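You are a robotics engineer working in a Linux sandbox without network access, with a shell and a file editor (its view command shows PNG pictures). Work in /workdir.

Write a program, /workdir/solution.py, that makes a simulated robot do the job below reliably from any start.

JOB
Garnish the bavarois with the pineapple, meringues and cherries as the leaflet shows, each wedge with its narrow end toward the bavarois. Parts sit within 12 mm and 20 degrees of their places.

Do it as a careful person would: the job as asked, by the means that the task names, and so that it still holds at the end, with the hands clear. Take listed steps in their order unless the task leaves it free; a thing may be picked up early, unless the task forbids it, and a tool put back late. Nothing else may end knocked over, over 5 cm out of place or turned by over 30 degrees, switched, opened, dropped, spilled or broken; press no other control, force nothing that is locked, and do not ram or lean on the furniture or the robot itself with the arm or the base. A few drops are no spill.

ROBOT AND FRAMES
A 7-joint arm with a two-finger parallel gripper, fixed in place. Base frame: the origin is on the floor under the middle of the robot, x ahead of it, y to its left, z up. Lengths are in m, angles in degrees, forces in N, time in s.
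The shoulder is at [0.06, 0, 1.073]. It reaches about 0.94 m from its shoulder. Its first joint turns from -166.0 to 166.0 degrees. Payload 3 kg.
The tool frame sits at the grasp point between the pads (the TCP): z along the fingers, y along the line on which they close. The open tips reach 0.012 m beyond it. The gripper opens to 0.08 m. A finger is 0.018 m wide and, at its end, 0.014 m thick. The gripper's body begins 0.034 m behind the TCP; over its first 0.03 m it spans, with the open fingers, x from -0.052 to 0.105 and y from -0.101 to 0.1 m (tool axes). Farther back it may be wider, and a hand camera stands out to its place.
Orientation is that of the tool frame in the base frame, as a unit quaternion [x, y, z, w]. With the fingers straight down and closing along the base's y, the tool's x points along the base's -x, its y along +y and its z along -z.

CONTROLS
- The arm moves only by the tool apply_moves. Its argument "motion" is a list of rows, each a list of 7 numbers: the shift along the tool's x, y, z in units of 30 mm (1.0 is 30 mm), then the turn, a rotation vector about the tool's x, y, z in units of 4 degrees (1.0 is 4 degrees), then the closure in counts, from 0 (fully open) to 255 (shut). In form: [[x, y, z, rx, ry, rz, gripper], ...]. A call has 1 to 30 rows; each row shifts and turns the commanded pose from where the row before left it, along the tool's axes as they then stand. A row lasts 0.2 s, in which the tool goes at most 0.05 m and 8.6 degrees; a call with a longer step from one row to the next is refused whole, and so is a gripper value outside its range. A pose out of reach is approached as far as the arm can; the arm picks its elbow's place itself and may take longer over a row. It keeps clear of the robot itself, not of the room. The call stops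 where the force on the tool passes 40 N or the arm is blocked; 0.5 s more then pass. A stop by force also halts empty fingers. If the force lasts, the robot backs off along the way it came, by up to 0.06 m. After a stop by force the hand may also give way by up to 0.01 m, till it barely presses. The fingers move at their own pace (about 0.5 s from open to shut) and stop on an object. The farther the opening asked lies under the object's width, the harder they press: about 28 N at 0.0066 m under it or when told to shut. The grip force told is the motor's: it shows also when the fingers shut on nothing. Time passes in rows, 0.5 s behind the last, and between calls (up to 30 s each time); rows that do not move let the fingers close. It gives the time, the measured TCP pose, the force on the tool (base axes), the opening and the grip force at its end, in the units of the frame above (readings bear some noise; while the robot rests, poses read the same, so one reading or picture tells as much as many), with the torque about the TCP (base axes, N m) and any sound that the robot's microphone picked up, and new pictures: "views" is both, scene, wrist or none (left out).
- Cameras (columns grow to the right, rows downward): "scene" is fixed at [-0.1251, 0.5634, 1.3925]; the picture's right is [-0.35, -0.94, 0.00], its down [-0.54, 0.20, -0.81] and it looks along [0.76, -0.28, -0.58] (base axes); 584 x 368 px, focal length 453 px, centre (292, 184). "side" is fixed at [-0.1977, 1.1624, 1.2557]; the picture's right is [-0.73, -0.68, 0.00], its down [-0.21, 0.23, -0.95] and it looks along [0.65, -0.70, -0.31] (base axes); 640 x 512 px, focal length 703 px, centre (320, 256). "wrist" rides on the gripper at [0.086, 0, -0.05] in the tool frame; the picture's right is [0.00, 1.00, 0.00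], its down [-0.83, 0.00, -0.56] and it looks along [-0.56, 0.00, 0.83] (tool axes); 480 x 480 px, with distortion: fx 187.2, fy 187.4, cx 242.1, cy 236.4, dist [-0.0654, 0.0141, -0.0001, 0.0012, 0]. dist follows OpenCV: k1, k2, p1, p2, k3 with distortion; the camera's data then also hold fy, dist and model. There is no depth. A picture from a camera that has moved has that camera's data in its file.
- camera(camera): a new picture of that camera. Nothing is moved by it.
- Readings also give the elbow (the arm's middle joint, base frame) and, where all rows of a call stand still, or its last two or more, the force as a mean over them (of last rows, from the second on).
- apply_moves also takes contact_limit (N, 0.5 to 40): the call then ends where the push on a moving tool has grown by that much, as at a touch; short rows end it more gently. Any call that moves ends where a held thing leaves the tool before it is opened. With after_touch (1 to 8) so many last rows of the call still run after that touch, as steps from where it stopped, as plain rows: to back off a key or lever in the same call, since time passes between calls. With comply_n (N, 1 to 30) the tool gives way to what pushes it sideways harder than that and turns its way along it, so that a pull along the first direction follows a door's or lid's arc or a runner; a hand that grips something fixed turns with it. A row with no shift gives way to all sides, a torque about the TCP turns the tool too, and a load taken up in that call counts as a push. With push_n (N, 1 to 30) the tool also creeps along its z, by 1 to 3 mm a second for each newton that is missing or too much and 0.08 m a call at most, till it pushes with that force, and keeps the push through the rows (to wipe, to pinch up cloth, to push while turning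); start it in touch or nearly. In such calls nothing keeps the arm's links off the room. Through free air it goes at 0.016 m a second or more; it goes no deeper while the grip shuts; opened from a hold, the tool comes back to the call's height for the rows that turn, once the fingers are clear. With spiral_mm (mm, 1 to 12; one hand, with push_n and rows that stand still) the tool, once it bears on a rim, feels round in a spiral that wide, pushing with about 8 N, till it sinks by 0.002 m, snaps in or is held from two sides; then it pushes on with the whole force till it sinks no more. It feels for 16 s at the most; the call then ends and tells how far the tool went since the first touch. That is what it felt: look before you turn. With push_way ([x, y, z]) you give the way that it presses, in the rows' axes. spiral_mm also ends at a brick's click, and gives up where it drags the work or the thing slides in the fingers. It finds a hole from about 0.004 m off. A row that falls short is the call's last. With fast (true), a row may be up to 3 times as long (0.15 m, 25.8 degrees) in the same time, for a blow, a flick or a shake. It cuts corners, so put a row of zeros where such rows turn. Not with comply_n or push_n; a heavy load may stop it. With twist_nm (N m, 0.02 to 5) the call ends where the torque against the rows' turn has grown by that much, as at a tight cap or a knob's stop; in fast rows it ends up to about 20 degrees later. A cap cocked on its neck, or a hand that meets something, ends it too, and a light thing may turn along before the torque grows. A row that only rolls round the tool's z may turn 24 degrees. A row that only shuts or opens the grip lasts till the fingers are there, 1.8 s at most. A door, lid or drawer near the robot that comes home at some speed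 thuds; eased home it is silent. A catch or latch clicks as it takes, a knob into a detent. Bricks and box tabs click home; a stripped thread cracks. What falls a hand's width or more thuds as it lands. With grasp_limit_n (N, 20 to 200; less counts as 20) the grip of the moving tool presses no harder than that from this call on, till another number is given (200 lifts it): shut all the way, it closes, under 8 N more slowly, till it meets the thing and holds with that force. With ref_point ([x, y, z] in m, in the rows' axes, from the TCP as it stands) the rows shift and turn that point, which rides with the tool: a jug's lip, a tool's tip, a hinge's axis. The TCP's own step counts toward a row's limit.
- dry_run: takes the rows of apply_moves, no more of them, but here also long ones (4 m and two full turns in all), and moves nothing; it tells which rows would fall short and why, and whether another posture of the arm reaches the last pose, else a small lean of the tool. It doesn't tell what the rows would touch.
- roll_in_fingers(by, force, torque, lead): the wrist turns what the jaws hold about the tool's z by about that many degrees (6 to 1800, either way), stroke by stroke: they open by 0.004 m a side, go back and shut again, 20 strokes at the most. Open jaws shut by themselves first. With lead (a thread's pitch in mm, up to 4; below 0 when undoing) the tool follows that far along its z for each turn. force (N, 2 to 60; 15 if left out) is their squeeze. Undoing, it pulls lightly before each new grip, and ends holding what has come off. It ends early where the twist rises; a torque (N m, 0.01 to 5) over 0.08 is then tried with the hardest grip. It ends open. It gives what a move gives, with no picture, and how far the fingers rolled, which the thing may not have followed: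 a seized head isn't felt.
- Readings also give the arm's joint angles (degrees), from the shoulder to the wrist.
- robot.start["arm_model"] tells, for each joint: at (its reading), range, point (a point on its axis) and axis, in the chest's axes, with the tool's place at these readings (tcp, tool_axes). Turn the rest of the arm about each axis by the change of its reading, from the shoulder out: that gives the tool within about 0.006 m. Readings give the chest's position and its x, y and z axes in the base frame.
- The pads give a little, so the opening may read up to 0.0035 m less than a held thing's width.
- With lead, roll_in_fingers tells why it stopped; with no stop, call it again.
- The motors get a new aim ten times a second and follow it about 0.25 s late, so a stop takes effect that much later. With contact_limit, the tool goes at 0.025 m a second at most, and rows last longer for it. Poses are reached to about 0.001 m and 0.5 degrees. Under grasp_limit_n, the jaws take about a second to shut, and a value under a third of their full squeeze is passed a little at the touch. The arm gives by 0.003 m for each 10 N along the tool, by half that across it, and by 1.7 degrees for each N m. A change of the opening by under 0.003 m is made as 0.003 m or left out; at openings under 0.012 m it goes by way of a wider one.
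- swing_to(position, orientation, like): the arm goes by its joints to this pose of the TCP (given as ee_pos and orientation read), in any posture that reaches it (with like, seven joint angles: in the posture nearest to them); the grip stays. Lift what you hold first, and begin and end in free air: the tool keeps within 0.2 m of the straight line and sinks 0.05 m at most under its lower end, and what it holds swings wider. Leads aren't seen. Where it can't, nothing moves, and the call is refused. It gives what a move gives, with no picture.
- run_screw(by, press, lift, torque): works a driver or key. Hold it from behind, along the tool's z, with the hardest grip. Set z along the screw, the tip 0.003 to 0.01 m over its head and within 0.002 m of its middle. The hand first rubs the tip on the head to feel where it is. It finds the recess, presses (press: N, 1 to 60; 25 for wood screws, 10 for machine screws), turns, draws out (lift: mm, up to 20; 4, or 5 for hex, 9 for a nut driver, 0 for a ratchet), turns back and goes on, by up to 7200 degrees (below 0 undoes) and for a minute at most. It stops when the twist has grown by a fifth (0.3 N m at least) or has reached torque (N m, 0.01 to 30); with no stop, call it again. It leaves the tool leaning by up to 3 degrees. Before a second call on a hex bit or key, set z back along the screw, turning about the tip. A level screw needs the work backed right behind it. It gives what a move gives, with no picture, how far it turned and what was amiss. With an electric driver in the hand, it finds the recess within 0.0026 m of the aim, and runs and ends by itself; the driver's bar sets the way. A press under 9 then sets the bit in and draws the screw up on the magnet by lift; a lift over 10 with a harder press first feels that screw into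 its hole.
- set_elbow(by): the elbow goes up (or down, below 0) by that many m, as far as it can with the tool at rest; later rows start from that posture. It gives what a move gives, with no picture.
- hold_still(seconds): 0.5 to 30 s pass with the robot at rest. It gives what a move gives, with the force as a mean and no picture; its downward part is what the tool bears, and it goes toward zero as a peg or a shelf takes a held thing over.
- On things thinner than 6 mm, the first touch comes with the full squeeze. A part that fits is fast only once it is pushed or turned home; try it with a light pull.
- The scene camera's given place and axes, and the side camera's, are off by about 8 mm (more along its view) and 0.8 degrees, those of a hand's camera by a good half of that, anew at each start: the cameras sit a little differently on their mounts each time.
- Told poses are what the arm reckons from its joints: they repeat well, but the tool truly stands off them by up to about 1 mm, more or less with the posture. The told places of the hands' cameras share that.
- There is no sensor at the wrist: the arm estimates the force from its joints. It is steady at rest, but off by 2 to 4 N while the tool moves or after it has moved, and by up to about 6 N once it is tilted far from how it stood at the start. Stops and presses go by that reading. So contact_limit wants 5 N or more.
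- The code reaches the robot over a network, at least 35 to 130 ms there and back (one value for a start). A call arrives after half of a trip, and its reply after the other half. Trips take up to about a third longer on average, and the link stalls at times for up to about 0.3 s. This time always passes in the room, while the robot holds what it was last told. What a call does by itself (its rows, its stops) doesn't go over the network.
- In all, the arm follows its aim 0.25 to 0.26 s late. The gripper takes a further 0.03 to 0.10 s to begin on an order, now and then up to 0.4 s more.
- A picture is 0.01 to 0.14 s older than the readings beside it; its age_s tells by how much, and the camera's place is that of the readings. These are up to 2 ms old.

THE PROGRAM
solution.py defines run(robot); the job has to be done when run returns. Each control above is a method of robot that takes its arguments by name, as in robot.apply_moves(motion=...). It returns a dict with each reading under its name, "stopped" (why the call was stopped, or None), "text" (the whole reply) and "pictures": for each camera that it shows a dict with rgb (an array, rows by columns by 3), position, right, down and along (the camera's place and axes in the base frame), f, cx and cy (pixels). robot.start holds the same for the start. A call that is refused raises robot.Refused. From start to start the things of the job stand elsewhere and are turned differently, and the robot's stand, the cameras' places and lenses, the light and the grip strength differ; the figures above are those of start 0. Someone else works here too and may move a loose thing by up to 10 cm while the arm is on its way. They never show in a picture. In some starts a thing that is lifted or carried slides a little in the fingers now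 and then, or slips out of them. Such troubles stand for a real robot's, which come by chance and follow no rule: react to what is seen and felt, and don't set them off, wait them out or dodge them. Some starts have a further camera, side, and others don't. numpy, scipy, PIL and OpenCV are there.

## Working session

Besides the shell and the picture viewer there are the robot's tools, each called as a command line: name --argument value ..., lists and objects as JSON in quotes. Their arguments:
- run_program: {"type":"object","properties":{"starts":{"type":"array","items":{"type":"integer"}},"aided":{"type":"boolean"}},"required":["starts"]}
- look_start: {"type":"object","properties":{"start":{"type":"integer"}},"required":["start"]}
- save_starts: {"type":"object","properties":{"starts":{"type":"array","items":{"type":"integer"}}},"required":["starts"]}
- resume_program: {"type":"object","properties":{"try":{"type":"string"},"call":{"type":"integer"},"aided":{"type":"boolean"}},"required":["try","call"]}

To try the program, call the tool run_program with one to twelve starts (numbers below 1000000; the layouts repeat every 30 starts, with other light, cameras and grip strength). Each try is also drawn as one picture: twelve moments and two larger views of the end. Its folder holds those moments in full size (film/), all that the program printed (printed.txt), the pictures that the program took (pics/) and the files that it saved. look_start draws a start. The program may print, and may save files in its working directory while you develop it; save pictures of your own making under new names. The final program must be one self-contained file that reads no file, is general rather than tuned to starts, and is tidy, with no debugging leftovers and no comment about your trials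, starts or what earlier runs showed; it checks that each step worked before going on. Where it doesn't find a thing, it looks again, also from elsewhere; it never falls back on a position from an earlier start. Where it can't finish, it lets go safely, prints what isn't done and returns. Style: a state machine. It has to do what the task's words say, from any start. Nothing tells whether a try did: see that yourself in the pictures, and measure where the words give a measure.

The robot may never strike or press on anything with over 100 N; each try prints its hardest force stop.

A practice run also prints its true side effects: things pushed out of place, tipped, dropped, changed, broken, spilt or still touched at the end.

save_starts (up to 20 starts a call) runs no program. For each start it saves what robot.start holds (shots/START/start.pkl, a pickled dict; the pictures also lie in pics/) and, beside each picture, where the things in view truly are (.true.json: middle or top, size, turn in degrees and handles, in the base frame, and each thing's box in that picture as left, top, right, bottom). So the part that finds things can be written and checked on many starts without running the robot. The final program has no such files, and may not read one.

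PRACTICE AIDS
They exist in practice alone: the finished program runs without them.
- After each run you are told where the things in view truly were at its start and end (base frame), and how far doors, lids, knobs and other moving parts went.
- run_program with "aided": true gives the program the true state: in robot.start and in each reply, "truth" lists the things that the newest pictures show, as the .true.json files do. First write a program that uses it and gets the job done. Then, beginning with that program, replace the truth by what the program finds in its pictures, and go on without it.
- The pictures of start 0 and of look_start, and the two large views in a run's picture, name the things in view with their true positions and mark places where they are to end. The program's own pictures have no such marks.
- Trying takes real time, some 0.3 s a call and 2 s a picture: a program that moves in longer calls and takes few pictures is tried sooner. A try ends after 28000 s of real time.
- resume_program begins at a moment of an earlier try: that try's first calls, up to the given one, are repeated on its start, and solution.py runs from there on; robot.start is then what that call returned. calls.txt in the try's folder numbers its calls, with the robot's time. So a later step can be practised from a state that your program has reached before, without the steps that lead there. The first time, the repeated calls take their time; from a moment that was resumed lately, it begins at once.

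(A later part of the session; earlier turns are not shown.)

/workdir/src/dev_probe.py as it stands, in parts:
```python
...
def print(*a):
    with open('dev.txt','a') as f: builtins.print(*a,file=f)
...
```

run_program --starts '[1020,1021,1022,1023,1024,1025,1026,1027,1028,1029,1030,1031]'

```text
start 1020: the program ran to its end; ended at 431 s after 253 calls; force stops 0; side effects: none; picture: runs/043_start1020/film.png
truly, at the start (base frame, m): pineapple ring middle [0.448, 0.523, 0.751], turned -28.0 degrees; pineapple wedge middle [0.418, 0.369, 0.752], turned -8.0 degrees; meringue middle [0.921, 0.074, 0.757], turned -35.0 degrees; cocktail cherry middle [0.853, -0.023, 0.753], turned -35.0 degrees; pineapple wedge middle [0.338, 0.411, 0.752], turned 72.0 degrees; meringue middle [0.848, 0.126, 0.757], turned -35.0 degrees; cocktail cherry middle [0.779, 0.028, 0.753], turned -35.0 degrees; pineapple wedge middle [0.451, 0.433, 0.752], turned 177.0 degrees; meringue middle [0.886, 0.023, 0.757], turned -35.0 degrees; cocktail cherry middle [0.823, -0.067, 0.753], turned -35.0 degrees; pineapple wedge middle [0.372, 0.475, 0.752], turned -88.0 degrees; meringue middle [0.812, 0.075, 0.757], turned -35.0 degrees; cocktail cherry middle [0.749, -0.015, 0.753], turned -35.0 degrees; baking tray middle [0.413, 0.457, 0.746], turned -28.0 degrees; bavarois middle [0.624, 0.25, 0.779], turned -45.0 degrees
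truly, at the end (base frame, m): pineapple ring middle [0.624, 0.249, 0.825], turned -58.0 degrees; pineapple wedge middle [0.692, 0.179, 0.756], turned -46.0 degrees; meringue middle [0.622, 0.152, 0.761], turned 48.0 degrees; cocktail cherry middle [0.624, 0.292, 0.822], turned 40.0 degrees; pineapple wedge middle [0.556, 0.321, 0.756], turned 136.0 degrees; meringue middle [0.526, 0.251, 0.761], turned -73.0 degrees; cocktail cherry middle [0.624, 0.208, 0.823], turned 33.0 degrees; pineapple wedge middle [0.691, 0.317, 0.756], turned 45.0 degrees; meringue middle [0.624, 0.346, 0.761], turned -126.0 degrees; cocktail cherry middle [0.583, 0.25, 0.822], turned -74.0 degrees; pineapple wedge middle [0.553, 0.182, 0.756], turned -136.0 degrees; meringue middle [0.721, 0.248, 0.761], turned -134.0 degrees; cocktail cherry middle [0.666, 0.25, 0.822], turned -73.0 degrees; bavarois middle [0.624, 0.25, 0.779], turned -45.0 degrees; leaflet middle [0.745, 0.59, 0.873], turned -63.0 degrees; baking tray middle [0.413, 0.457, 0.746], turned -28.0 degrees
The bavarois is garnished.

start 1021: the program ran to its end; ended at 432 s after 252 calls; force stops 0; side effects: none; picture: runs/043_start1021/film.png
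truly, at the start (base frame, m): pineapple ring middle [-0.001, 0.619, 0.751], turned -8.0 degrees; pineapple wedge middle [0.023, 0.465, 0.752], turned 12.0 degrees; meringue middle [0.627, 0.638, 0.757], turned 9.0 degrees; cocktail cherry middle [0.646, 0.521, 0.753], turned 9.0 degrees; pineapple wedge middle [-0.067, 0.477, 0.752], turned 92.0 degrees; meringue middle [0.538, 0.624, 0.757], turned 9.0 degrees; cocktail cherry middle [0.557, 0.506, 0.753], turned 9.0 degrees; pineapple wedge middle [0.033, 0.536, 0.752], turned -163.0 degrees; meringue middle [0.637, 0.577, 0.757], turned 9.0 degrees; cocktail cherry middle [0.655, 0.468, 0.753], turned 9.0 degrees; pineapple wedge middle [-0.057, 0.549, 0.752], turned -68.0 degrees; meringue middle [0.548, 0.562, 0.757], turned 9.0 degrees; cocktail cherry middle [0.566, 0.454, 0.753], turned 9.0 degrees; bavarois middle [0.315, 0.568, 0.779], turned 0.0 degrees; baking tray middle [-0.012, 0.545, 0.746], turned -8.0 degrees; baking tray middle [0.596, 0.547, 0.746], turned 9.0 degrees
truly, at the end (base frame, m): pineapple ring middle [0.314, 0.569, 0.825], turned -30.0 degrees; pineapple wedge middle [0.216, 0.569, 0.756], turned 180.0 degrees; meringue middle [0.384, 0.498, 0.761], turned 92.0 degrees; cocktail cherry middle [0.284, 0.598, 0.823], turned 86.0 degrees; pineapple wedge middle [0.412, 0.568, 0.756], turned 1.0 degrees; meringue middle [0.245, 0.499, 0.761], turned -73.0 degrees; cocktail cherry middle [0.344, 0.539, 0.822], turned 77.0 degrees; pineapple wedge middle [0.314, 0.666, 0.756], turned 90.0 degrees; meringue middle [0.246, 0.638, 0.761], turned -81.0 degrees; cocktail cherry middle [0.284, 0.539, 0.822], turned -35.0 degrees; pineapple wedge middle [0.314, 0.472, 0.756], turned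 -91.0 degrees; meringue middle [0.383, 0.636, 0.761], turned -81.0 degrees; cocktail cherry middle [0.344, 0.599, 0.822], turned -35.0 degrees; bavarois middle [0.315, 0.568, 0.779], turned 0.0 degrees; leaflet middle [0.049, 0.846, 0.873], turned -7.0 degrees; baking tray middle [-0.012, 0.545, 0.746], turned -8.0 degrees
The bavarois is garnished.

start 1022: the program ran to its end; ended at 441 s after 250 calls; force stops 0; side effects: none; picture: runs/043_start1022/film.png
truly, at the start (base frame, m): pineapple ring middle [0.338, 0.486, 0.751], turned -66.0 degrees; pineapple wedge middle [0.218, 0.385, 0.752], turned -46.0 degrees; meringue middle [0.803, 0.035, 0.757], turned -46.0 degrees; cocktail cherry middle [0.718, -0.047, 0.753], turned -46.0 degrees; pineapple wedge middle [0.182, 0.467, 0.752], turned 34.0 degrees; meringue middle [0.741, 0.1, 0.757], turned -46.0 degrees; cocktail cherry middle [0.655, 0.017, 0.753], turned -46.0 degrees; pineapple wedge middle [0.284, 0.413, 0.752], turned 139.0 degrees; meringue middle [0.759, -0.008, 0.757], turned -46.0 degrees; cocktail cherry middle [0.679, -0.084, 0.753], turned -46.0 degrees; pineapple wedge middle [0.248, 0.496, 0.752], turned -126.0 degrees; meringue middle [0.696, 0.057, 0.757], turned -46.0 degrees; cocktail cherry middle [0.617, -0.02, 0.753], turned -46.0 degrees; bavarois middle [0.518, 0.214, 0.779], turned -45.0 degrees; baking tray middle [0.711, 0.009, 0.746], turned -46.0 degrees
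truly, at the end (base frame, m): pineapple ring middle [0.52, 0.215, 0.825], turned -66.0 degrees; pineapple wedge middle [0.451, 0.145, 0.756], turned -135.0 degrees; meringue middle [0.42, 0.213, 0.761], turned 67.0 degrees; cocktail cherry middle [0.561, 0.214, 0.823], turned -64.0 degrees; pineapple wedge middle [0.588, 0.144, 0.756], turned -46.0 degrees; meringue middle [0.616, 0.212, 0.761], turned -91.0 degrees; cocktail cherry middle [0.476, 0.214, 0.822], turned -72.0 degrees; pineapple wedge middle [0.449, 0.282, 0.756], turned 134.0 degrees; meringue middle [0.518, 0.114, 0.761], turned 178.0 degrees; cocktail cherry middle [0.519, 0.256, 0.822], turned 14.0 degrees; pineapple wedge middle [0.589, 0.283, 0.756], turned 45.0 degrees; meringue middle [0.518, 0.311, 0.761], turned 44.0 degrees; cocktail cherry middle [0.518, 0.172, 0.822], turned 15.0 degrees; bavarois middle [0.518, 0.214, 0.779], turned -45.0 degrees; baking tray middle [0.711, 0.009, 0.746], turned -46.0 degrees; leaflet middle [0.616, 0.546, 0.873], turned -55.0 degrees
The bavarois is garnished.

start 1023: the program ran to its end; ended at 444 s after 258 calls; force stops 0; side effects: none; picture: runs/043_start1023/film.png
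truly, at the start (base frame, m): pineapple ring middle [0.112, 0.56, 0.751], turned -4.0 degrees; pineapple wedge middle [0.147, 0.407, 0.752], turned 16.0 degrees; meringue middle [0.69, 0.549, 0.757], turned 15.0 degrees; cocktail cherry middle [0.722, 0.434, 0.753], turned 15.0 degrees; pineapple wedge middle [0.057, 0.413, 0.752], turned 96.0 degrees; meringue middle [0.603, 0.525, 0.757], turned 15.0 degrees; cocktail cherry middle [0.635, 0.41, 0.753], turned 15.0 degrees; pineapple wedge middle [0.151, 0.479, 0.752], turned -159.0 degrees; meringue middle [0.707, 0.489, 0.757], turned 15.0 degrees; cocktail cherry middle [0.736, 0.383, 0.753], turned 15.0 degrees; pineapple wedge middle [0.062, 0.485, 0.752], turned -64.0 degrees; meringue middle [0.62, 0.465, 0.757], turned 15.0 degrees; cocktail cherry middle [0.649, 0.359, 0.753], turned 15.0 degrees; baking tray middle [0.107, 0.485, 0.746], turned -4.0 degrees; leaflet middle [0.105, 0.765, 0.873], turned -6.0 degrees; bavarois middle [0.365, 0.468, 0.779], turned 0.0 degrees
truly, at the end (base frame, m): pineapple ring middle [0.365, 0.468, 0.825], turned -33.0 degrees; pineapple wedge middle [0.364, 0.567, 0.756], turned 91.0 degrees; meringue middle [0.435, 0.399, 0.761], turned 66.0 degrees; cocktail cherry middle [0.335, 0.497, 0.822], turned 97.0 degrees; pineapple wedge middle [0.269, 0.468, 0.756], turned -179.0 degrees; meringue middle [0.295, 0.537, 0.761], turned 24.0 degrees; cocktail cherry middle [0.335, 0.439, 0.822], turned -1.0 degrees; pineapple wedge middle [0.462, 0.47, 0.756], turned -2.0 degrees; meringue middle [0.434, 0.538, 0.761], turned -134.0 degrees; cocktail cherry middle [0.394, 0.498, 0.822], turned -30.0 degrees; pineapple wedge middle [0.364, 0.371, 0.756], turned -90.0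 degrees; meringue middle [0.297, 0.398, 0.761], turned 141.0 degrees; cocktail cherry middle [0.394, 0.439, 0.822], turned 61.0 degrees; bavarois middle [0.365, 0.468, 0.779], turned 0.0 degrees; baking tray middle [0.107, 0.485, 0.746], turned -4.0 degrees; leaflet middle [0.105, 0.765, 0.873], turned -6.0 degrees
The bavarois is garnished.

start 1024: the program ran to its end; ended at 424 s after 248 calls; force stops 0; side effects: none; picture: runs/043_start1024/film.png
truly, at the start (base frame, m): pineapple ring middle [0.024, 0.597, 0.751], turned -4.0 degrees; pineapple wedge middle [0.058, 0.444, 0.752], turned 16.0 degrees; meringue middle [0.649, 0.62, 0.757], turned 8.0 degrees; cocktail cherry middle [0.666, 0.502, 0.753], turned 8.0 degrees; pineapple wedge middle [-0.032, 0.451, 0.752], turned 96.0 degrees; meringue middle [0.56, 0.607, 0.757], turned 8.0 degrees; cocktail cherry middle [0.577, 0.489, 0.753], turned 8.0 degrees; pineapple wedge middle [0.063, 0.515, 0.752], turned -159.0 degrees; meringue middle [0.658, 0.559, 0.757], turned 8.0 degrees; cocktail cherry middle [0.674, 0.45, 0.753], turned 8.0 degrees; pineapple wedge middle [-0.026, 0.522, 0.752], turned -64.0 degrees; meringue middle [0.569, 0.546, 0.757], turned 8.0 degrees; cocktail cherry middle [0.585, 0.437, 0.753], turned 8.0 degrees; bavarois middle [0.315, 0.518, 0.779], turned 0.0 degrees
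truly, at the end (base frame, m): pineapple ring middle [0.314, 0.517, 0.825], turned -26.0 degrees; pineapple wedge middle [0.413, 0.519, 0.756], turned -2.0 degrees; meringue middle [0.383, 0.449, 0.761], turned 91.0 degrees; cocktail cherry middle [0.284, 0.547, 0.822], turned 90.0 degrees; pineapple wedge middle [0.217, 0.519, 0.756], turned -179.0 degrees; meringue middle [0.386, 0.59, 0.761], turned 114.0 degrees; cocktail cherry middle [0.345, 0.489, 0.822], turned 84.0 degrees; pineapple wedge middle [0.314, 0.616, 0.756], turned 89.0 degrees; meringue middle [0.246, 0.587, 0.761], turned -82.0 degrees; cocktail cherry middle [0.285, 0.489, 0.822], turned -29.0 degrees; pineapple wedge middle [0.315, 0.421, 0.756], turned -91.0 degrees; meringue middle [0.244, 0.449, 0.761], turned 97.0 degrees; cocktail cherry middle [0.345, 0.549, 0.822], turned -30.0 degrees; bavarois middle [0.315, 0.518, 0.779], turned 0.0 degrees; leaflet middle [0.117, 0.816, 0.873], turned -8.0 degrees; baking tray middle [0.019, 0.522, 0.746], turned -4.0 degrees
The bavarois is garnished.

start 1025: the program ran to its end; ended at 472 s after 268 calls; force stops 0; side effects: none; picture: runs/043_start1025/film.png
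truly, at the start (base frame, m): pineapple ring middle [0.034, 0.576, 0.751], turned 6.0 degrees; pineapple wedge middle [0.096, 0.432, 0.752], turned 26.0 degrees; meringue middle [0.611, 0.621, 0.757], turned 2.0 degrees; cocktail cherry middle [0.615, 0.502, 0.753], turned 2.0 degrees; pineapple wedge middle [0.006, 0.422, 0.752], turned 106.0 degrees; meringue middle [0.521, 0.617, 0.757], turned 2.0 degrees; cocktail cherry middle [0.526, 0.498, 0.753], turned 2.0 degrees; pineapple wedge middle [0.088, 0.503, 0.752], turned -149.0 degrees; meringue middle [0.613, 0.559, 0.757], turned 2.0 degrees; cocktail cherry middle [0.617, 0.449, 0.753], turned 2.0 degrees; pineapple wedge middle [-0.002, 0.493, 0.752], turned -54.0 degrees; meringue middle [0.523, 0.555, 0.757], turned 2.0 degrees; cocktail cherry middle [0.528, 0.445, 0.753], turned 2.0 degrees; bavarois middle [0.315, 0.518, 0.779], turned 0.0 degrees; baking tray middle [0.569, 0.534, 0.746], turned 2.0 degrees
truly, at the end (base frame, m): pineapple ring middle [0.316, 0.518, 0.825], turned -24.0 degrees; pineapple wedge middle [0.413, 0.516, 0.756], turned -1.0 degrees; meringue middle [0.384, 0.449, 0.761], turned 68.0 degrees; cocktail cherry middle [0.285, 0.488, 0.822], turned -13.0 degrees; pineapple wedge middle [0.218, 0.518, 0.756], turned 178.0 degrees; meringue middle [0.245, 0.448, 0.761], turned -13.0 degrees; cocktail cherry middle [0.345, 0.488, 0.822], turned 68.0 degrees; pineapple wedge middle [0.317, 0.617, 0.756], turned 90.0 degrees; meringue middle [0.385, 0.586, 0.761], turned -171.0 degrees; cocktail cherry middle [0.344, 0.547, 0.822], turned -29.0 degrees; pineapple wedge middle [0.314, 0.419, 0.756], turned -90.0 degrees; meringue middle [0.247, 0.587, 0.761], turned 9.0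 degrees; cocktail cherry middle [0.286, 0.548, 0.823], turned 60.0 degrees; bavarois middle [0.315, 0.518, 0.779], turned 0.0 degrees; baking tray middle [0.569, 0.534, 0.746], turned 2.0 degrees; leaflet middle [0.179, 0.842, 0.873], turned -18.0 degrees
truly, parts that move: white pizza box right front ear turns from 90 (shut) to 0 (open) degrees: -0 at the start, -0 to -0 on the way, -0 at the end; white pizza box right side turns from 90 (shut) to 0 (open) degrees: 0 at the start, 0 to 0 on the way, 0 at the end
The bavarois is garnished.

start 1026: the program ran to its end; ended at 436 s after 247 calls; force stops 0; side effects: none; picture: runs/043_start1026/film.png
truly, at the start (base frame, m): pineapple ring middle [0.681, 0.058, 0.751], turned -82.0 degrees; pineapple wedge middle [0.539, -0.006, 0.752], turned -62.0 degrees; meringue middle [0.684, -0.577, 0.757], turned -89.0 degrees; cocktail cherry middle [0.565, -0.58, 0.753], turned -89.0 degrees; pineapple wedge middle [0.527, 0.083, 0.752], turned 18.0 degrees; meringue middle [0.682, -0.487, 0.757], turned -89.0 degrees; cocktail cherry middle [0.563, -0.49, 0.753], turned -89.0 degrees; pineapple wedge middle [0.61, 0.003, 0.752], turned 123.0 degrees; meringue middle [0.622, -0.579, 0.757], turned -89.0 degrees; cocktail cherry middle [0.512, -0.581, 0.753], turned -89.0 degrees; pineapple wedge middle [0.598, 0.092, 0.752], turned -142.0 degrees; meringue middle [0.62, -0.489, 0.757], turned -89.0 degrees; cocktail cherry middle [0.51, -0.491, 0.753], turned -89.0 degrees
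truly, at the end (base frame, m): pineapple ring middle [0.618, -0.265, 0.825], turned -113.0 degrees; pineapple wedge middle [0.716, -0.265, 0.756], turned -2.0 degrees; meringue middle [0.687, -0.196, 0.761], turned -178.0 degrees; cocktail cherry middle [0.648, -0.295, 0.822], turned -104.0 degrees; pineapple wedge middle [0.617, -0.166, 0.756], turned 90.0 degrees; meringue middle [0.549, -0.335, 0.761], turned -28.0 degrees; cocktail cherry middle [0.648, -0.235, 0.822], turned -24.0 degrees; pineapple wedge middle [0.619, -0.361, 0.756], turned -90.0 degrees; meringue middle [0.686, -0.333, 0.761], turned 99.0 degrees; cocktail cherry middle [0.589, -0.294, 0.822], turned -28.0 degrees; pineapple wedge middle [0.52, -0.267, 0.756], turned 178.0 degrees; meringue middle [0.549, -0.197, 0.761], turned 9.0 degrees; cocktail cherry middle [0.589, -0.236, 0.822], turned -123.0 degrees; bavarois middle [0.618, -0.265, 0.779], turned -90.0 degrees; baking tray middle [0.598, -0.534, 0.746], turned -89.0 degrees; leaflet middle [0.942, -0.098, 0.873], turned -71.0 degrees
The bavarois is garnished.

start 1027: the program ran to its end; ended at 433 s after 251 calls; force stops 0; side effects: none; picture: runs/043_start1027/film.png
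truly, at the start (base frame, m): pineapple ring middle [-0.012, 0.631, 0.751], turned 6.0 degrees; pineapple wedge middle [0.05, 0.487, 0.752], turned 26.0 degrees; meringue middle [0.586, 0.656, 0.757], turned 1.0 degrees; cocktail cherry middle [0.588, 0.537, 0.753], turned 1.0 degrees; pineapple wedge middle [-0.04, 0.477, 0.752], turned 106.0 degrees; meringue middle [0.496, 0.655, 0.757], turned 1.0 degrees; cocktail cherry middle [0.498, 0.536, 0.753], turned 1.0 degrees; pineapple wedge middle [0.042, 0.559, 0.752], turned -149.0 degrees; meringue middle [0.587, 0.594, 0.757], turned 1.0 degrees; cocktail cherry middle [0.588, 0.484, 0.753], turned 1.0 degrees; pineapple wedge middle [-0.048, 0.549, 0.752], turned -54.0 degrees; meringue middle [0.497, 0.593, 0.757], turned 1.0 degrees; cocktail cherry middle [0.498, 0.483, 0.753], turned 1.0 degrees; baking tray middle [-0.003, 0.557, 0.746], turned 6.0 degrees; bavarois middle [0.265, 0.568, 0.779], turned 0.0 degrees
truly, at the end (base frame, m): pineapple ring middle [0.265, 0.567, 0.825], turned -16.0 degrees; pineapple wedge middle [0.264, 0.666, 0.756], turned 89.0 degrees; meringue middle [0.334, 0.499, 0.761], turned 91.0 degrees; cocktail cherry middle [0.295, 0.538, 0.822], turned 68.0 degrees; pineapple wedge middle [0.166, 0.567, 0.756], turned -179.0 degrees; meringue middle [0.196, 0.499, 0.761], turned -15.0 degrees; cocktail cherry middle [0.295, 0.597, 0.822], turned -22.0 degrees; pineapple wedge middle [0.361, 0.567, 0.756], turned 1.0 degrees; meringue middle [0.196, 0.636, 0.761], turned -81.0 degrees; cocktail cherry middle [0.235, 0.597, 0.822], turned 61.0 degrees; pineapple wedge middle [0.265, 0.471, 0.756], turned -91.0 degrees; meringue middle [0.334, 0.636, 0.761], turned -91.0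 degrees; cocktail cherry middle [0.236, 0.538, 0.822], turned -29.0 degrees; bavarois middle [0.265, 0.568, 0.779], turned 0.0 degrees; baking tray middle [-0.003, 0.557, 0.746], turned 6.0 degrees; leaflet middle [0.008, 0.91, 0.873], turned -17.0 degrees
The bavarois is garnished.

start 1028: the program ran to its end; ended at 434 s after 249 calls; force stops 0; side effects: none; picture: runs/043_start1028/film.png
truly, at the start (base frame, m): pineapple ring middle [0.367, 0.45, 0.751], turned -47.0 degrees; pineapple wedge middle [0.289, 0.315, 0.752], turned -27.0 degrees; meringue middle [0.822, 0.025, 0.757], turned -46.0 degrees; cocktail cherry middle [0.737, -0.058, 0.753], turned -46.0 degrees; pineapple wedge middle [0.227, 0.38, 0.752], turned 53.0 degrees; meringue middle [0.759, 0.089, 0.757], turned -46.0 degrees; cocktail cherry middle [0.674, 0.006, 0.753], turned -46.0 degrees; pineapple wedge middle [0.341, 0.364, 0.752], turned 158.0 degrees; meringue middle [0.778, -0.019, 0.757], turned -46.0 degrees; cocktail cherry middle [0.699, -0.096, 0.753], turned -46.0 degrees; pineapple wedge middle [0.28, 0.43, 0.752], turned -107.0 degrees; meringue middle [0.714, 0.046, 0.757], turned -46.0 degrees; cocktail cherry middle [0.636, -0.031, 0.753], turned -46.0 degrees; bavarois middle [0.554, 0.179, 0.779], turned -45.0 degrees; baking tray middle [0.313, 0.399, 0.746], turned -47.0 degrees; leaflet middle [0.676, 0.444, 0.873], turned -49.0 degrees
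truly, at the end (base frame, m): pineapple ring middle [0.555, 0.178, 0.825], turned -76.0 degrees; pineapple wedge middle [0.622, 0.11, 0.756], turned -47.0 degrees; meringue middle [0.456, 0.178, 0.761], turned 59.0 degrees; cocktail cherry middle [0.512, 0.178, 0.822], turned -61.0 degrees; pineapple wedge middle [0.484, 0.247, 0.756], turned 134.0 degrees; meringue middle [0.554, 0.275, 0.761], turned -1.0 degrees; cocktail cherry middle [0.554, 0.136, 0.823], turned 21.0 degrees; pineapple wedge middle [0.622, 0.247, 0.756], turned 44.0 degrees; meringue middle [0.654, 0.177, 0.761], turned -128.0 degrees; cocktail cherry middle [0.554, 0.22, 0.822], turned 14.0 degrees; pineapple wedge middle [0.486, 0.11, 0.756], turned -133.0 degrees; meringue middle [0.555, 0.082, 0.761], turned -143.0 degrees; cocktail cherry middle [0.596, 0.178, 0.822], turned -75.0 degrees; bavarois middle [0.554, 0.179, 0.779], turned -45.0 degrees; baking tray middle [0.73, -0.003, 0.746], turned -46.0 degrees; leaflet middle [0.676, 0.444, 0.873], turned -49.0 degrees
The bavarois is garnished.

start 1029: the program ran to its end; ended at 469 s after 257 calls; force stops 0; side effects: none; picture: runs/043_start1029/film.png
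truly, at the start (base frame, m): pineapple ring middle [0.451, 0.527, 0.751], turned -62.0 degrees; pineapple wedge middle [0.339, 0.418, 0.752], turned -42.0 degrees; meringue middle [0.9, 0.074, 0.757], turned -42.0 degrees; cocktail cherry middle [0.82, -0.014, 0.753], turned -42.0 degrees; pineapple wedge middle [0.297, 0.497, 0.752], turned 38.0 degrees; meringue middle [0.834, 0.134, 0.757], turned -42.0 degrees; cocktail cherry middle [0.754, 0.046, 0.753], turned -42.0 degrees; pineapple wedge middle [0.403, 0.451, 0.752], turned 143.0 degrees; meringue middle [0.858, 0.028, 0.757], turned -42.0 degrees; cocktail cherry middle [0.784, -0.054, 0.753], turned -42.0 degrees; pineapple wedge middle [0.361, 0.531, 0.752], turned -122.0 degrees; meringue middle [0.792, 0.088, 0.757], turned -42.0 degrees; cocktail cherry middle [0.718, 0.007, 0.753], turned -42.0 degrees; bavarois middle [0.624, 0.25, 0.779], turned -45.0 degrees; baking tray middle [0.81, 0.041, 0.746], turned -42.0 degrees
truly, at the end (base frame, m): pineapple ring middle [0.625, 0.25, 0.825], turned -69.0 degrees; pineapple wedge middle [0.554, 0.181, 0.756], turned -136.0 degrees; meringue middle [0.623, 0.152, 0.761], turned 47.0 degrees; cocktail cherry middle [0.625, 0.292, 0.822], turned 32.0 degrees; pineapple wedge middle [0.693, 0.178, 0.756], turned -43.0 degrees; meringue middle [0.72, 0.249, 0.761], turned 108.0 degrees; cocktail cherry middle [0.624, 0.208, 0.822], turned 24.0 degrees; pineapple wedge middle [0.555, 0.32, 0.756], turned 134.0 degrees; meringue middle [0.527, 0.25, 0.761], turned -37.0 degrees; cocktail cherry middle [0.583, 0.25, 0.822], turned -73.0 degrees; pineapple wedge middle [0.694, 0.318, 0.756], turned 45.0 degrees; meringue middle [0.625, 0.347, 0.761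], turned -43.0 degrees; cocktail cherry middle [0.667, 0.249, 0.822], turned -73.0 degrees; bavarois middle [0.624, 0.25, 0.779], turned -45.0 degrees; leaflet middle [0.735, 0.558, 0.873], turned -44.0 degrees; baking tray middle [0.385, 0.492, 0.746], turned -62.0 degrees
The bavarois is garnished.

start 1030: the program ran to its end; ended at 435 s after 248 calls; force stops 0; side effects: none; picture: runs/043_start1030/film.png
truly, at the start (base frame, m): pineapple ring middle [0.021, 0.632, 0.751], turned 13.0 degrees; pineapple wedge middle [0.099, 0.497, 0.752], turned 33.0 degrees; meringue middle [0.615, 0.634, 0.757], turned 3.0 degrees; cocktail cherry middle [0.621, 0.515, 0.753], turned 3.0 degrees; pineapple wedge middle [0.011, 0.476, 0.752], turned 113.0 degrees; meringue middle [0.525, 0.629, 0.757], turned 3.0 degrees; cocktail cherry middle [0.531, 0.511, 0.753], turned 3.0 degrees; pineapple wedge middle [0.082, 0.567, 0.752], turned -142.0 degrees; meringue middle [0.618, 0.572, 0.757], turned 3.0 degrees; cocktail cherry middle [0.624, 0.462, 0.753], turned 3.0 degrees; pineapple wedge middle [-0.005, 0.546, 0.752], turned -47.0 degrees; meringue middle [0.528, 0.567, 0.757], turned 3.0 degrees; cocktail cherry middle [0.534, 0.458, 0.753], turned 3.0 degrees; baking tray middle [0.038, 0.559, 0.746], turned 13.0 degrees
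truly, at the end (base frame, m): pineapple ring middle [0.317, 0.569, 0.825], turned -17.0 degrees; pineapple wedge middle [0.22, 0.569, 0.756], turned -180.0 degrees; meringue middle [0.384, 0.498, 0.761], turned 94.0 degrees; cocktail cherry middle [0.345, 0.597, 0.823], turned -10.0 degrees; pineapple wedge middle [0.413, 0.568, 0.756], turned 0.0 degrees; meringue middle [0.383, 0.635, 0.761], turned 168.0 degrees; cocktail cherry middle [0.344, 0.538, 0.822], turned 70.0 degrees; pineapple wedge middle [0.316, 0.665, 0.756], turned 90.0 degrees; meringue middle [0.246, 0.5, 0.761], turned 9.0 degrees; cocktail cherry middle [0.286, 0.538, 0.822], turned -35.0 degrees; pineapple wedge middle [0.316, 0.472, 0.756], turned -90.0 degrees; meringue middle [0.247, 0.638, 0.761], turned 3.0 degrees; cocktail cherry middle [0.286, 0.598, 0.822], turned 62.0 degrees; bavarois middle [0.315, 0.568, 0.779], turned 0.0 degrees; baking tray middle [0.574, 0.547, 0.746], turned 3.0 degrees; leaflet middle [0.19, 0.831, 0.873], turned -2.0 degrees
The bavarois is garnished.

start 1031: the program ran to its end; ended at 420 s after 251 calls; force stops 0; side effects: none; picture: runs/043_start1031/film.png
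truly, at the start (base frame, m): pineapple ring middle [0.381, 0.537, 0.751], turned -33.0 degrees; pineapple wedge middle [0.337, 0.387, 0.752], turned -13.0 degrees; meringue middle [0.838, 0.095, 0.757], turned -41.0 degrees; cocktail cherry middle [0.761, 0.004, 0.753], turned -41.0 degrees; pineapple wedge middle [0.262, 0.436, 0.752], turned 67.0 degrees; meringue middle [0.77, 0.153, 0.757], turned -41.0 degrees; cocktail cherry middle [0.692, 0.063, 0.753], turned -41.0 degrees; pineapple wedge middle [0.376, 0.447, 0.752], turned 172.0 degrees; meringue middle [0.798, 0.048, 0.757], turned -41.0 degrees; cocktail cherry middle [0.726, -0.036, 0.753], turned -41.0 degrees; pineapple wedge middle [0.301, 0.496, 0.752], turned -93.0 degrees; meringue middle [0.729, 0.106, 0.757], turned -41.0 degrees; cocktail cherry middle [0.658, 0.023, 0.753], turned -41.0 degrees
truly, at the end (base frame, m): pineapple ring middle [0.554, 0.25, 0.825], turned -63.0 degrees; pineapple wedge middle [0.483, 0.32, 0.756], turned 133.0 degrees; meringue middle [0.552, 0.151, 0.761], turned 18.0 degrees; cocktail cherry middle [0.597, 0.249, 0.822], turned -76.0 degrees; pineapple wedge middle [0.625, 0.32, 0.756], turned 47.0 degrees; meringue middle [0.455, 0.25, 0.761], turned 72.0 degrees; cocktail cherry middle [0.512, 0.25, 0.822], turned -63.0 degrees; pineapple wedge middle [0.621, 0.181, 0.756], turned -47.0 degrees; meringue middle [0.554, 0.347, 0.761], turned -41.0 degrees; cocktail cherry middle [0.553, 0.291, 0.822], turned 12.0 degrees; pineapple wedge middle [0.485, 0.182, 0.756], turned -134.0 degrees; meringue middle [0.652, 0.249, 0.761], turned -48.0 degrees; cocktail cherry middle [0.553, 0.208, 0.823], turned 18.0 degrees; bavarois middle [0.554, 0.25,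 0.779], turned -45.0 degrees; leaflet middle [0.669, 0.584, 0.873], turned -50.0 degrees; baking tray middle [0.34, 0.474, 0.746], turned -33.0 degrees
The bavarois is garnished.
```

```bash
cd /workdir; cat > w/meas.py <<'E'
# line: start | bavarois x y yaw | ring x y | 4 x (wedge x y yaw, meringue x y, cherry x y)   in mm / degrees
import sys,numpy as np
for l in sys.stdin:
    if not l.strip(): continue
    v=[float(x) for x in l.replace('|',' ').split()]; s=int(v[0]); b=np.array(v[1:3]); yaw=v[3]; ring=np.array(v[4:6]); g=np.array(v[6:]).reshape(4,7)
    u=lambda a:np.array([np.cos(np.radians(a)),np.sin(np.radians(a))])
    def fit(P,r,a0):
        E=np.array([[np.linalg.norm(p-b-r*u(a0+90*k)) for k in range(4)] for p in P]); k=E.argmin(1); assert len(set(k))==4
        return E.min(1).max(),a0+90*k
    ew,a=fit(g[:,0:2],98,yaw); em,_=fit(g[:,3:5],98,yaw+45); ec,_=fit(g[:,5:7],42,yaw+45)
    print(s,'worst mm: wedge %.1f meringue %.1f cherry %.1f ring %.1f | wedge turn %.0f deg'%(ew,em,ec,np.linalg.norm(ring-b),np.abs((g[:,2]-a+180)%360-180).max()))
E
python3 w/meas.py <<'E'
1020|624 250 -45|624 249|692 179 -46 622 152 624 292|556 321 136 526 251 624 208|691 317 45 624 346 583 250|553 182 -136 721 248 666 250
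1021|315 568 0|314 569|216 569 180 384 498 284 598|412 568 1 245 499 344 539|314 666 90 246 638 284 539|314 472 -91 383 636 344 599
1022|518 214 -45|520 215|451 145 -135 420 213 561 214|588 144 -46 616 212 476 214|449 282 134 518 114 519 256|589 283 45 518 311 518 172
1023|365 468 0|365 468|364 567 91 435 399 335 497|269 468 -179 295 537 335 439|462 470 -2 434 538 394 498|364 371 -90 297 398 394 439
1024|315 518 0|314 517|413 519 -2 383 449 284 547|217 519 -179 386 590 345 489|314 616 89 246 587 285 489|315 421 -91 244 449 345 549
1025|315 518 0|316 518|413 516 -1 384 449 285 488|218 518 178 245 448 345 488|317 617 90 385 586 344 547|314 419 -90 247 587 286 548
1026|618 -265 -90|618 -265|716 -265 -2 687 -196 648 -295|617 -166 90 549 -335 648 -235|619 -361 -90 686 -333 589 -294|520 -267 178 549 -197 589 -236
1027|265 568 0|265 567|264 666 89 334 499 295 538|166 567 -179 196 499 295 597|361 567 1 196 636 235 597|265 471 -91 334 636 236 538
1028|554 179 -45|555 178|622 110 -47 456 178 512 178|484 247 134 554 275 554 136|622 247 44 654 177 554 220|486 110 -133 555 82 596 178
1029|624 250 -45|625 250|554 181 -136 623 152 625 292|693 178 -43 720 249 624 208|555 320 134 527 250 583 250|694 318 45 625 347 667 249
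1030|315 568 0|317 569|220 569 -180 384 498 345 597|413 568 0 383 635 344 538|316 665 90 246 500 286 538|316 472 -90 247 638 286 598
1031|554 250 -45|554 250|483 320 133 552 151 597 249|625 320 47 455 250 512 250|621 181 -47 554 347 553 291|485 182 -134 652 249 553 208
E
```

```text
1020 worst mm: wedge 3.2 meringue 2.2 cherry 1.0 ring 1.0 | wedge turn 1 deg
1021 worst mm: wedge 2.2 meringue 1.8 cherry 1.5 ring 1.4 | wedge turn 1 deg
1022 worst mm: wedge 2.3 meringue 2.0 cherry 1.0 ring 2.2 | wedge turn 1 deg
1023 worst mm: wedge 2.2 meringue 1.5 cherry 1.0 ring 0.0 | wedge turn 2 deg
1024 worst mm: wedge 1.0 meringue 3.2 cherry 1.5 ring 1.4 | wedge turn 2 deg
1025 worst mm: wedge 2.2 meringue 1.5 cherry 1.0 ring 1.0 | wedge turn 2 deg
1026 worst mm: wedge 2.2 meringue 1.8 cherry 1.0 ring 0.0 | wedge turn 2 deg
1027 worst mm: wedge 2.2 meringue 1.3 cherry 0.8 ring 1.0 | wedge turn 1 deg
1028 worst mm: wedge 1.8 meringue 2.8 cherry 1.0 ring 1.4 | wedge turn 2 deg
1029 worst mm: wedge 2.7 meringue 2.2 cherry 1.4 ring 1.0 | wedge turn 2 deg
1030 worst mm: wedge 3.2 meringue 2.6 cherry 0.8 ring 2.2 | wedge turn 0 deg
1031 worst mm: wedge 2.3 meringue 2.2 cherry 1.4 ring 0.0 | wedge turn 2 deg
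```

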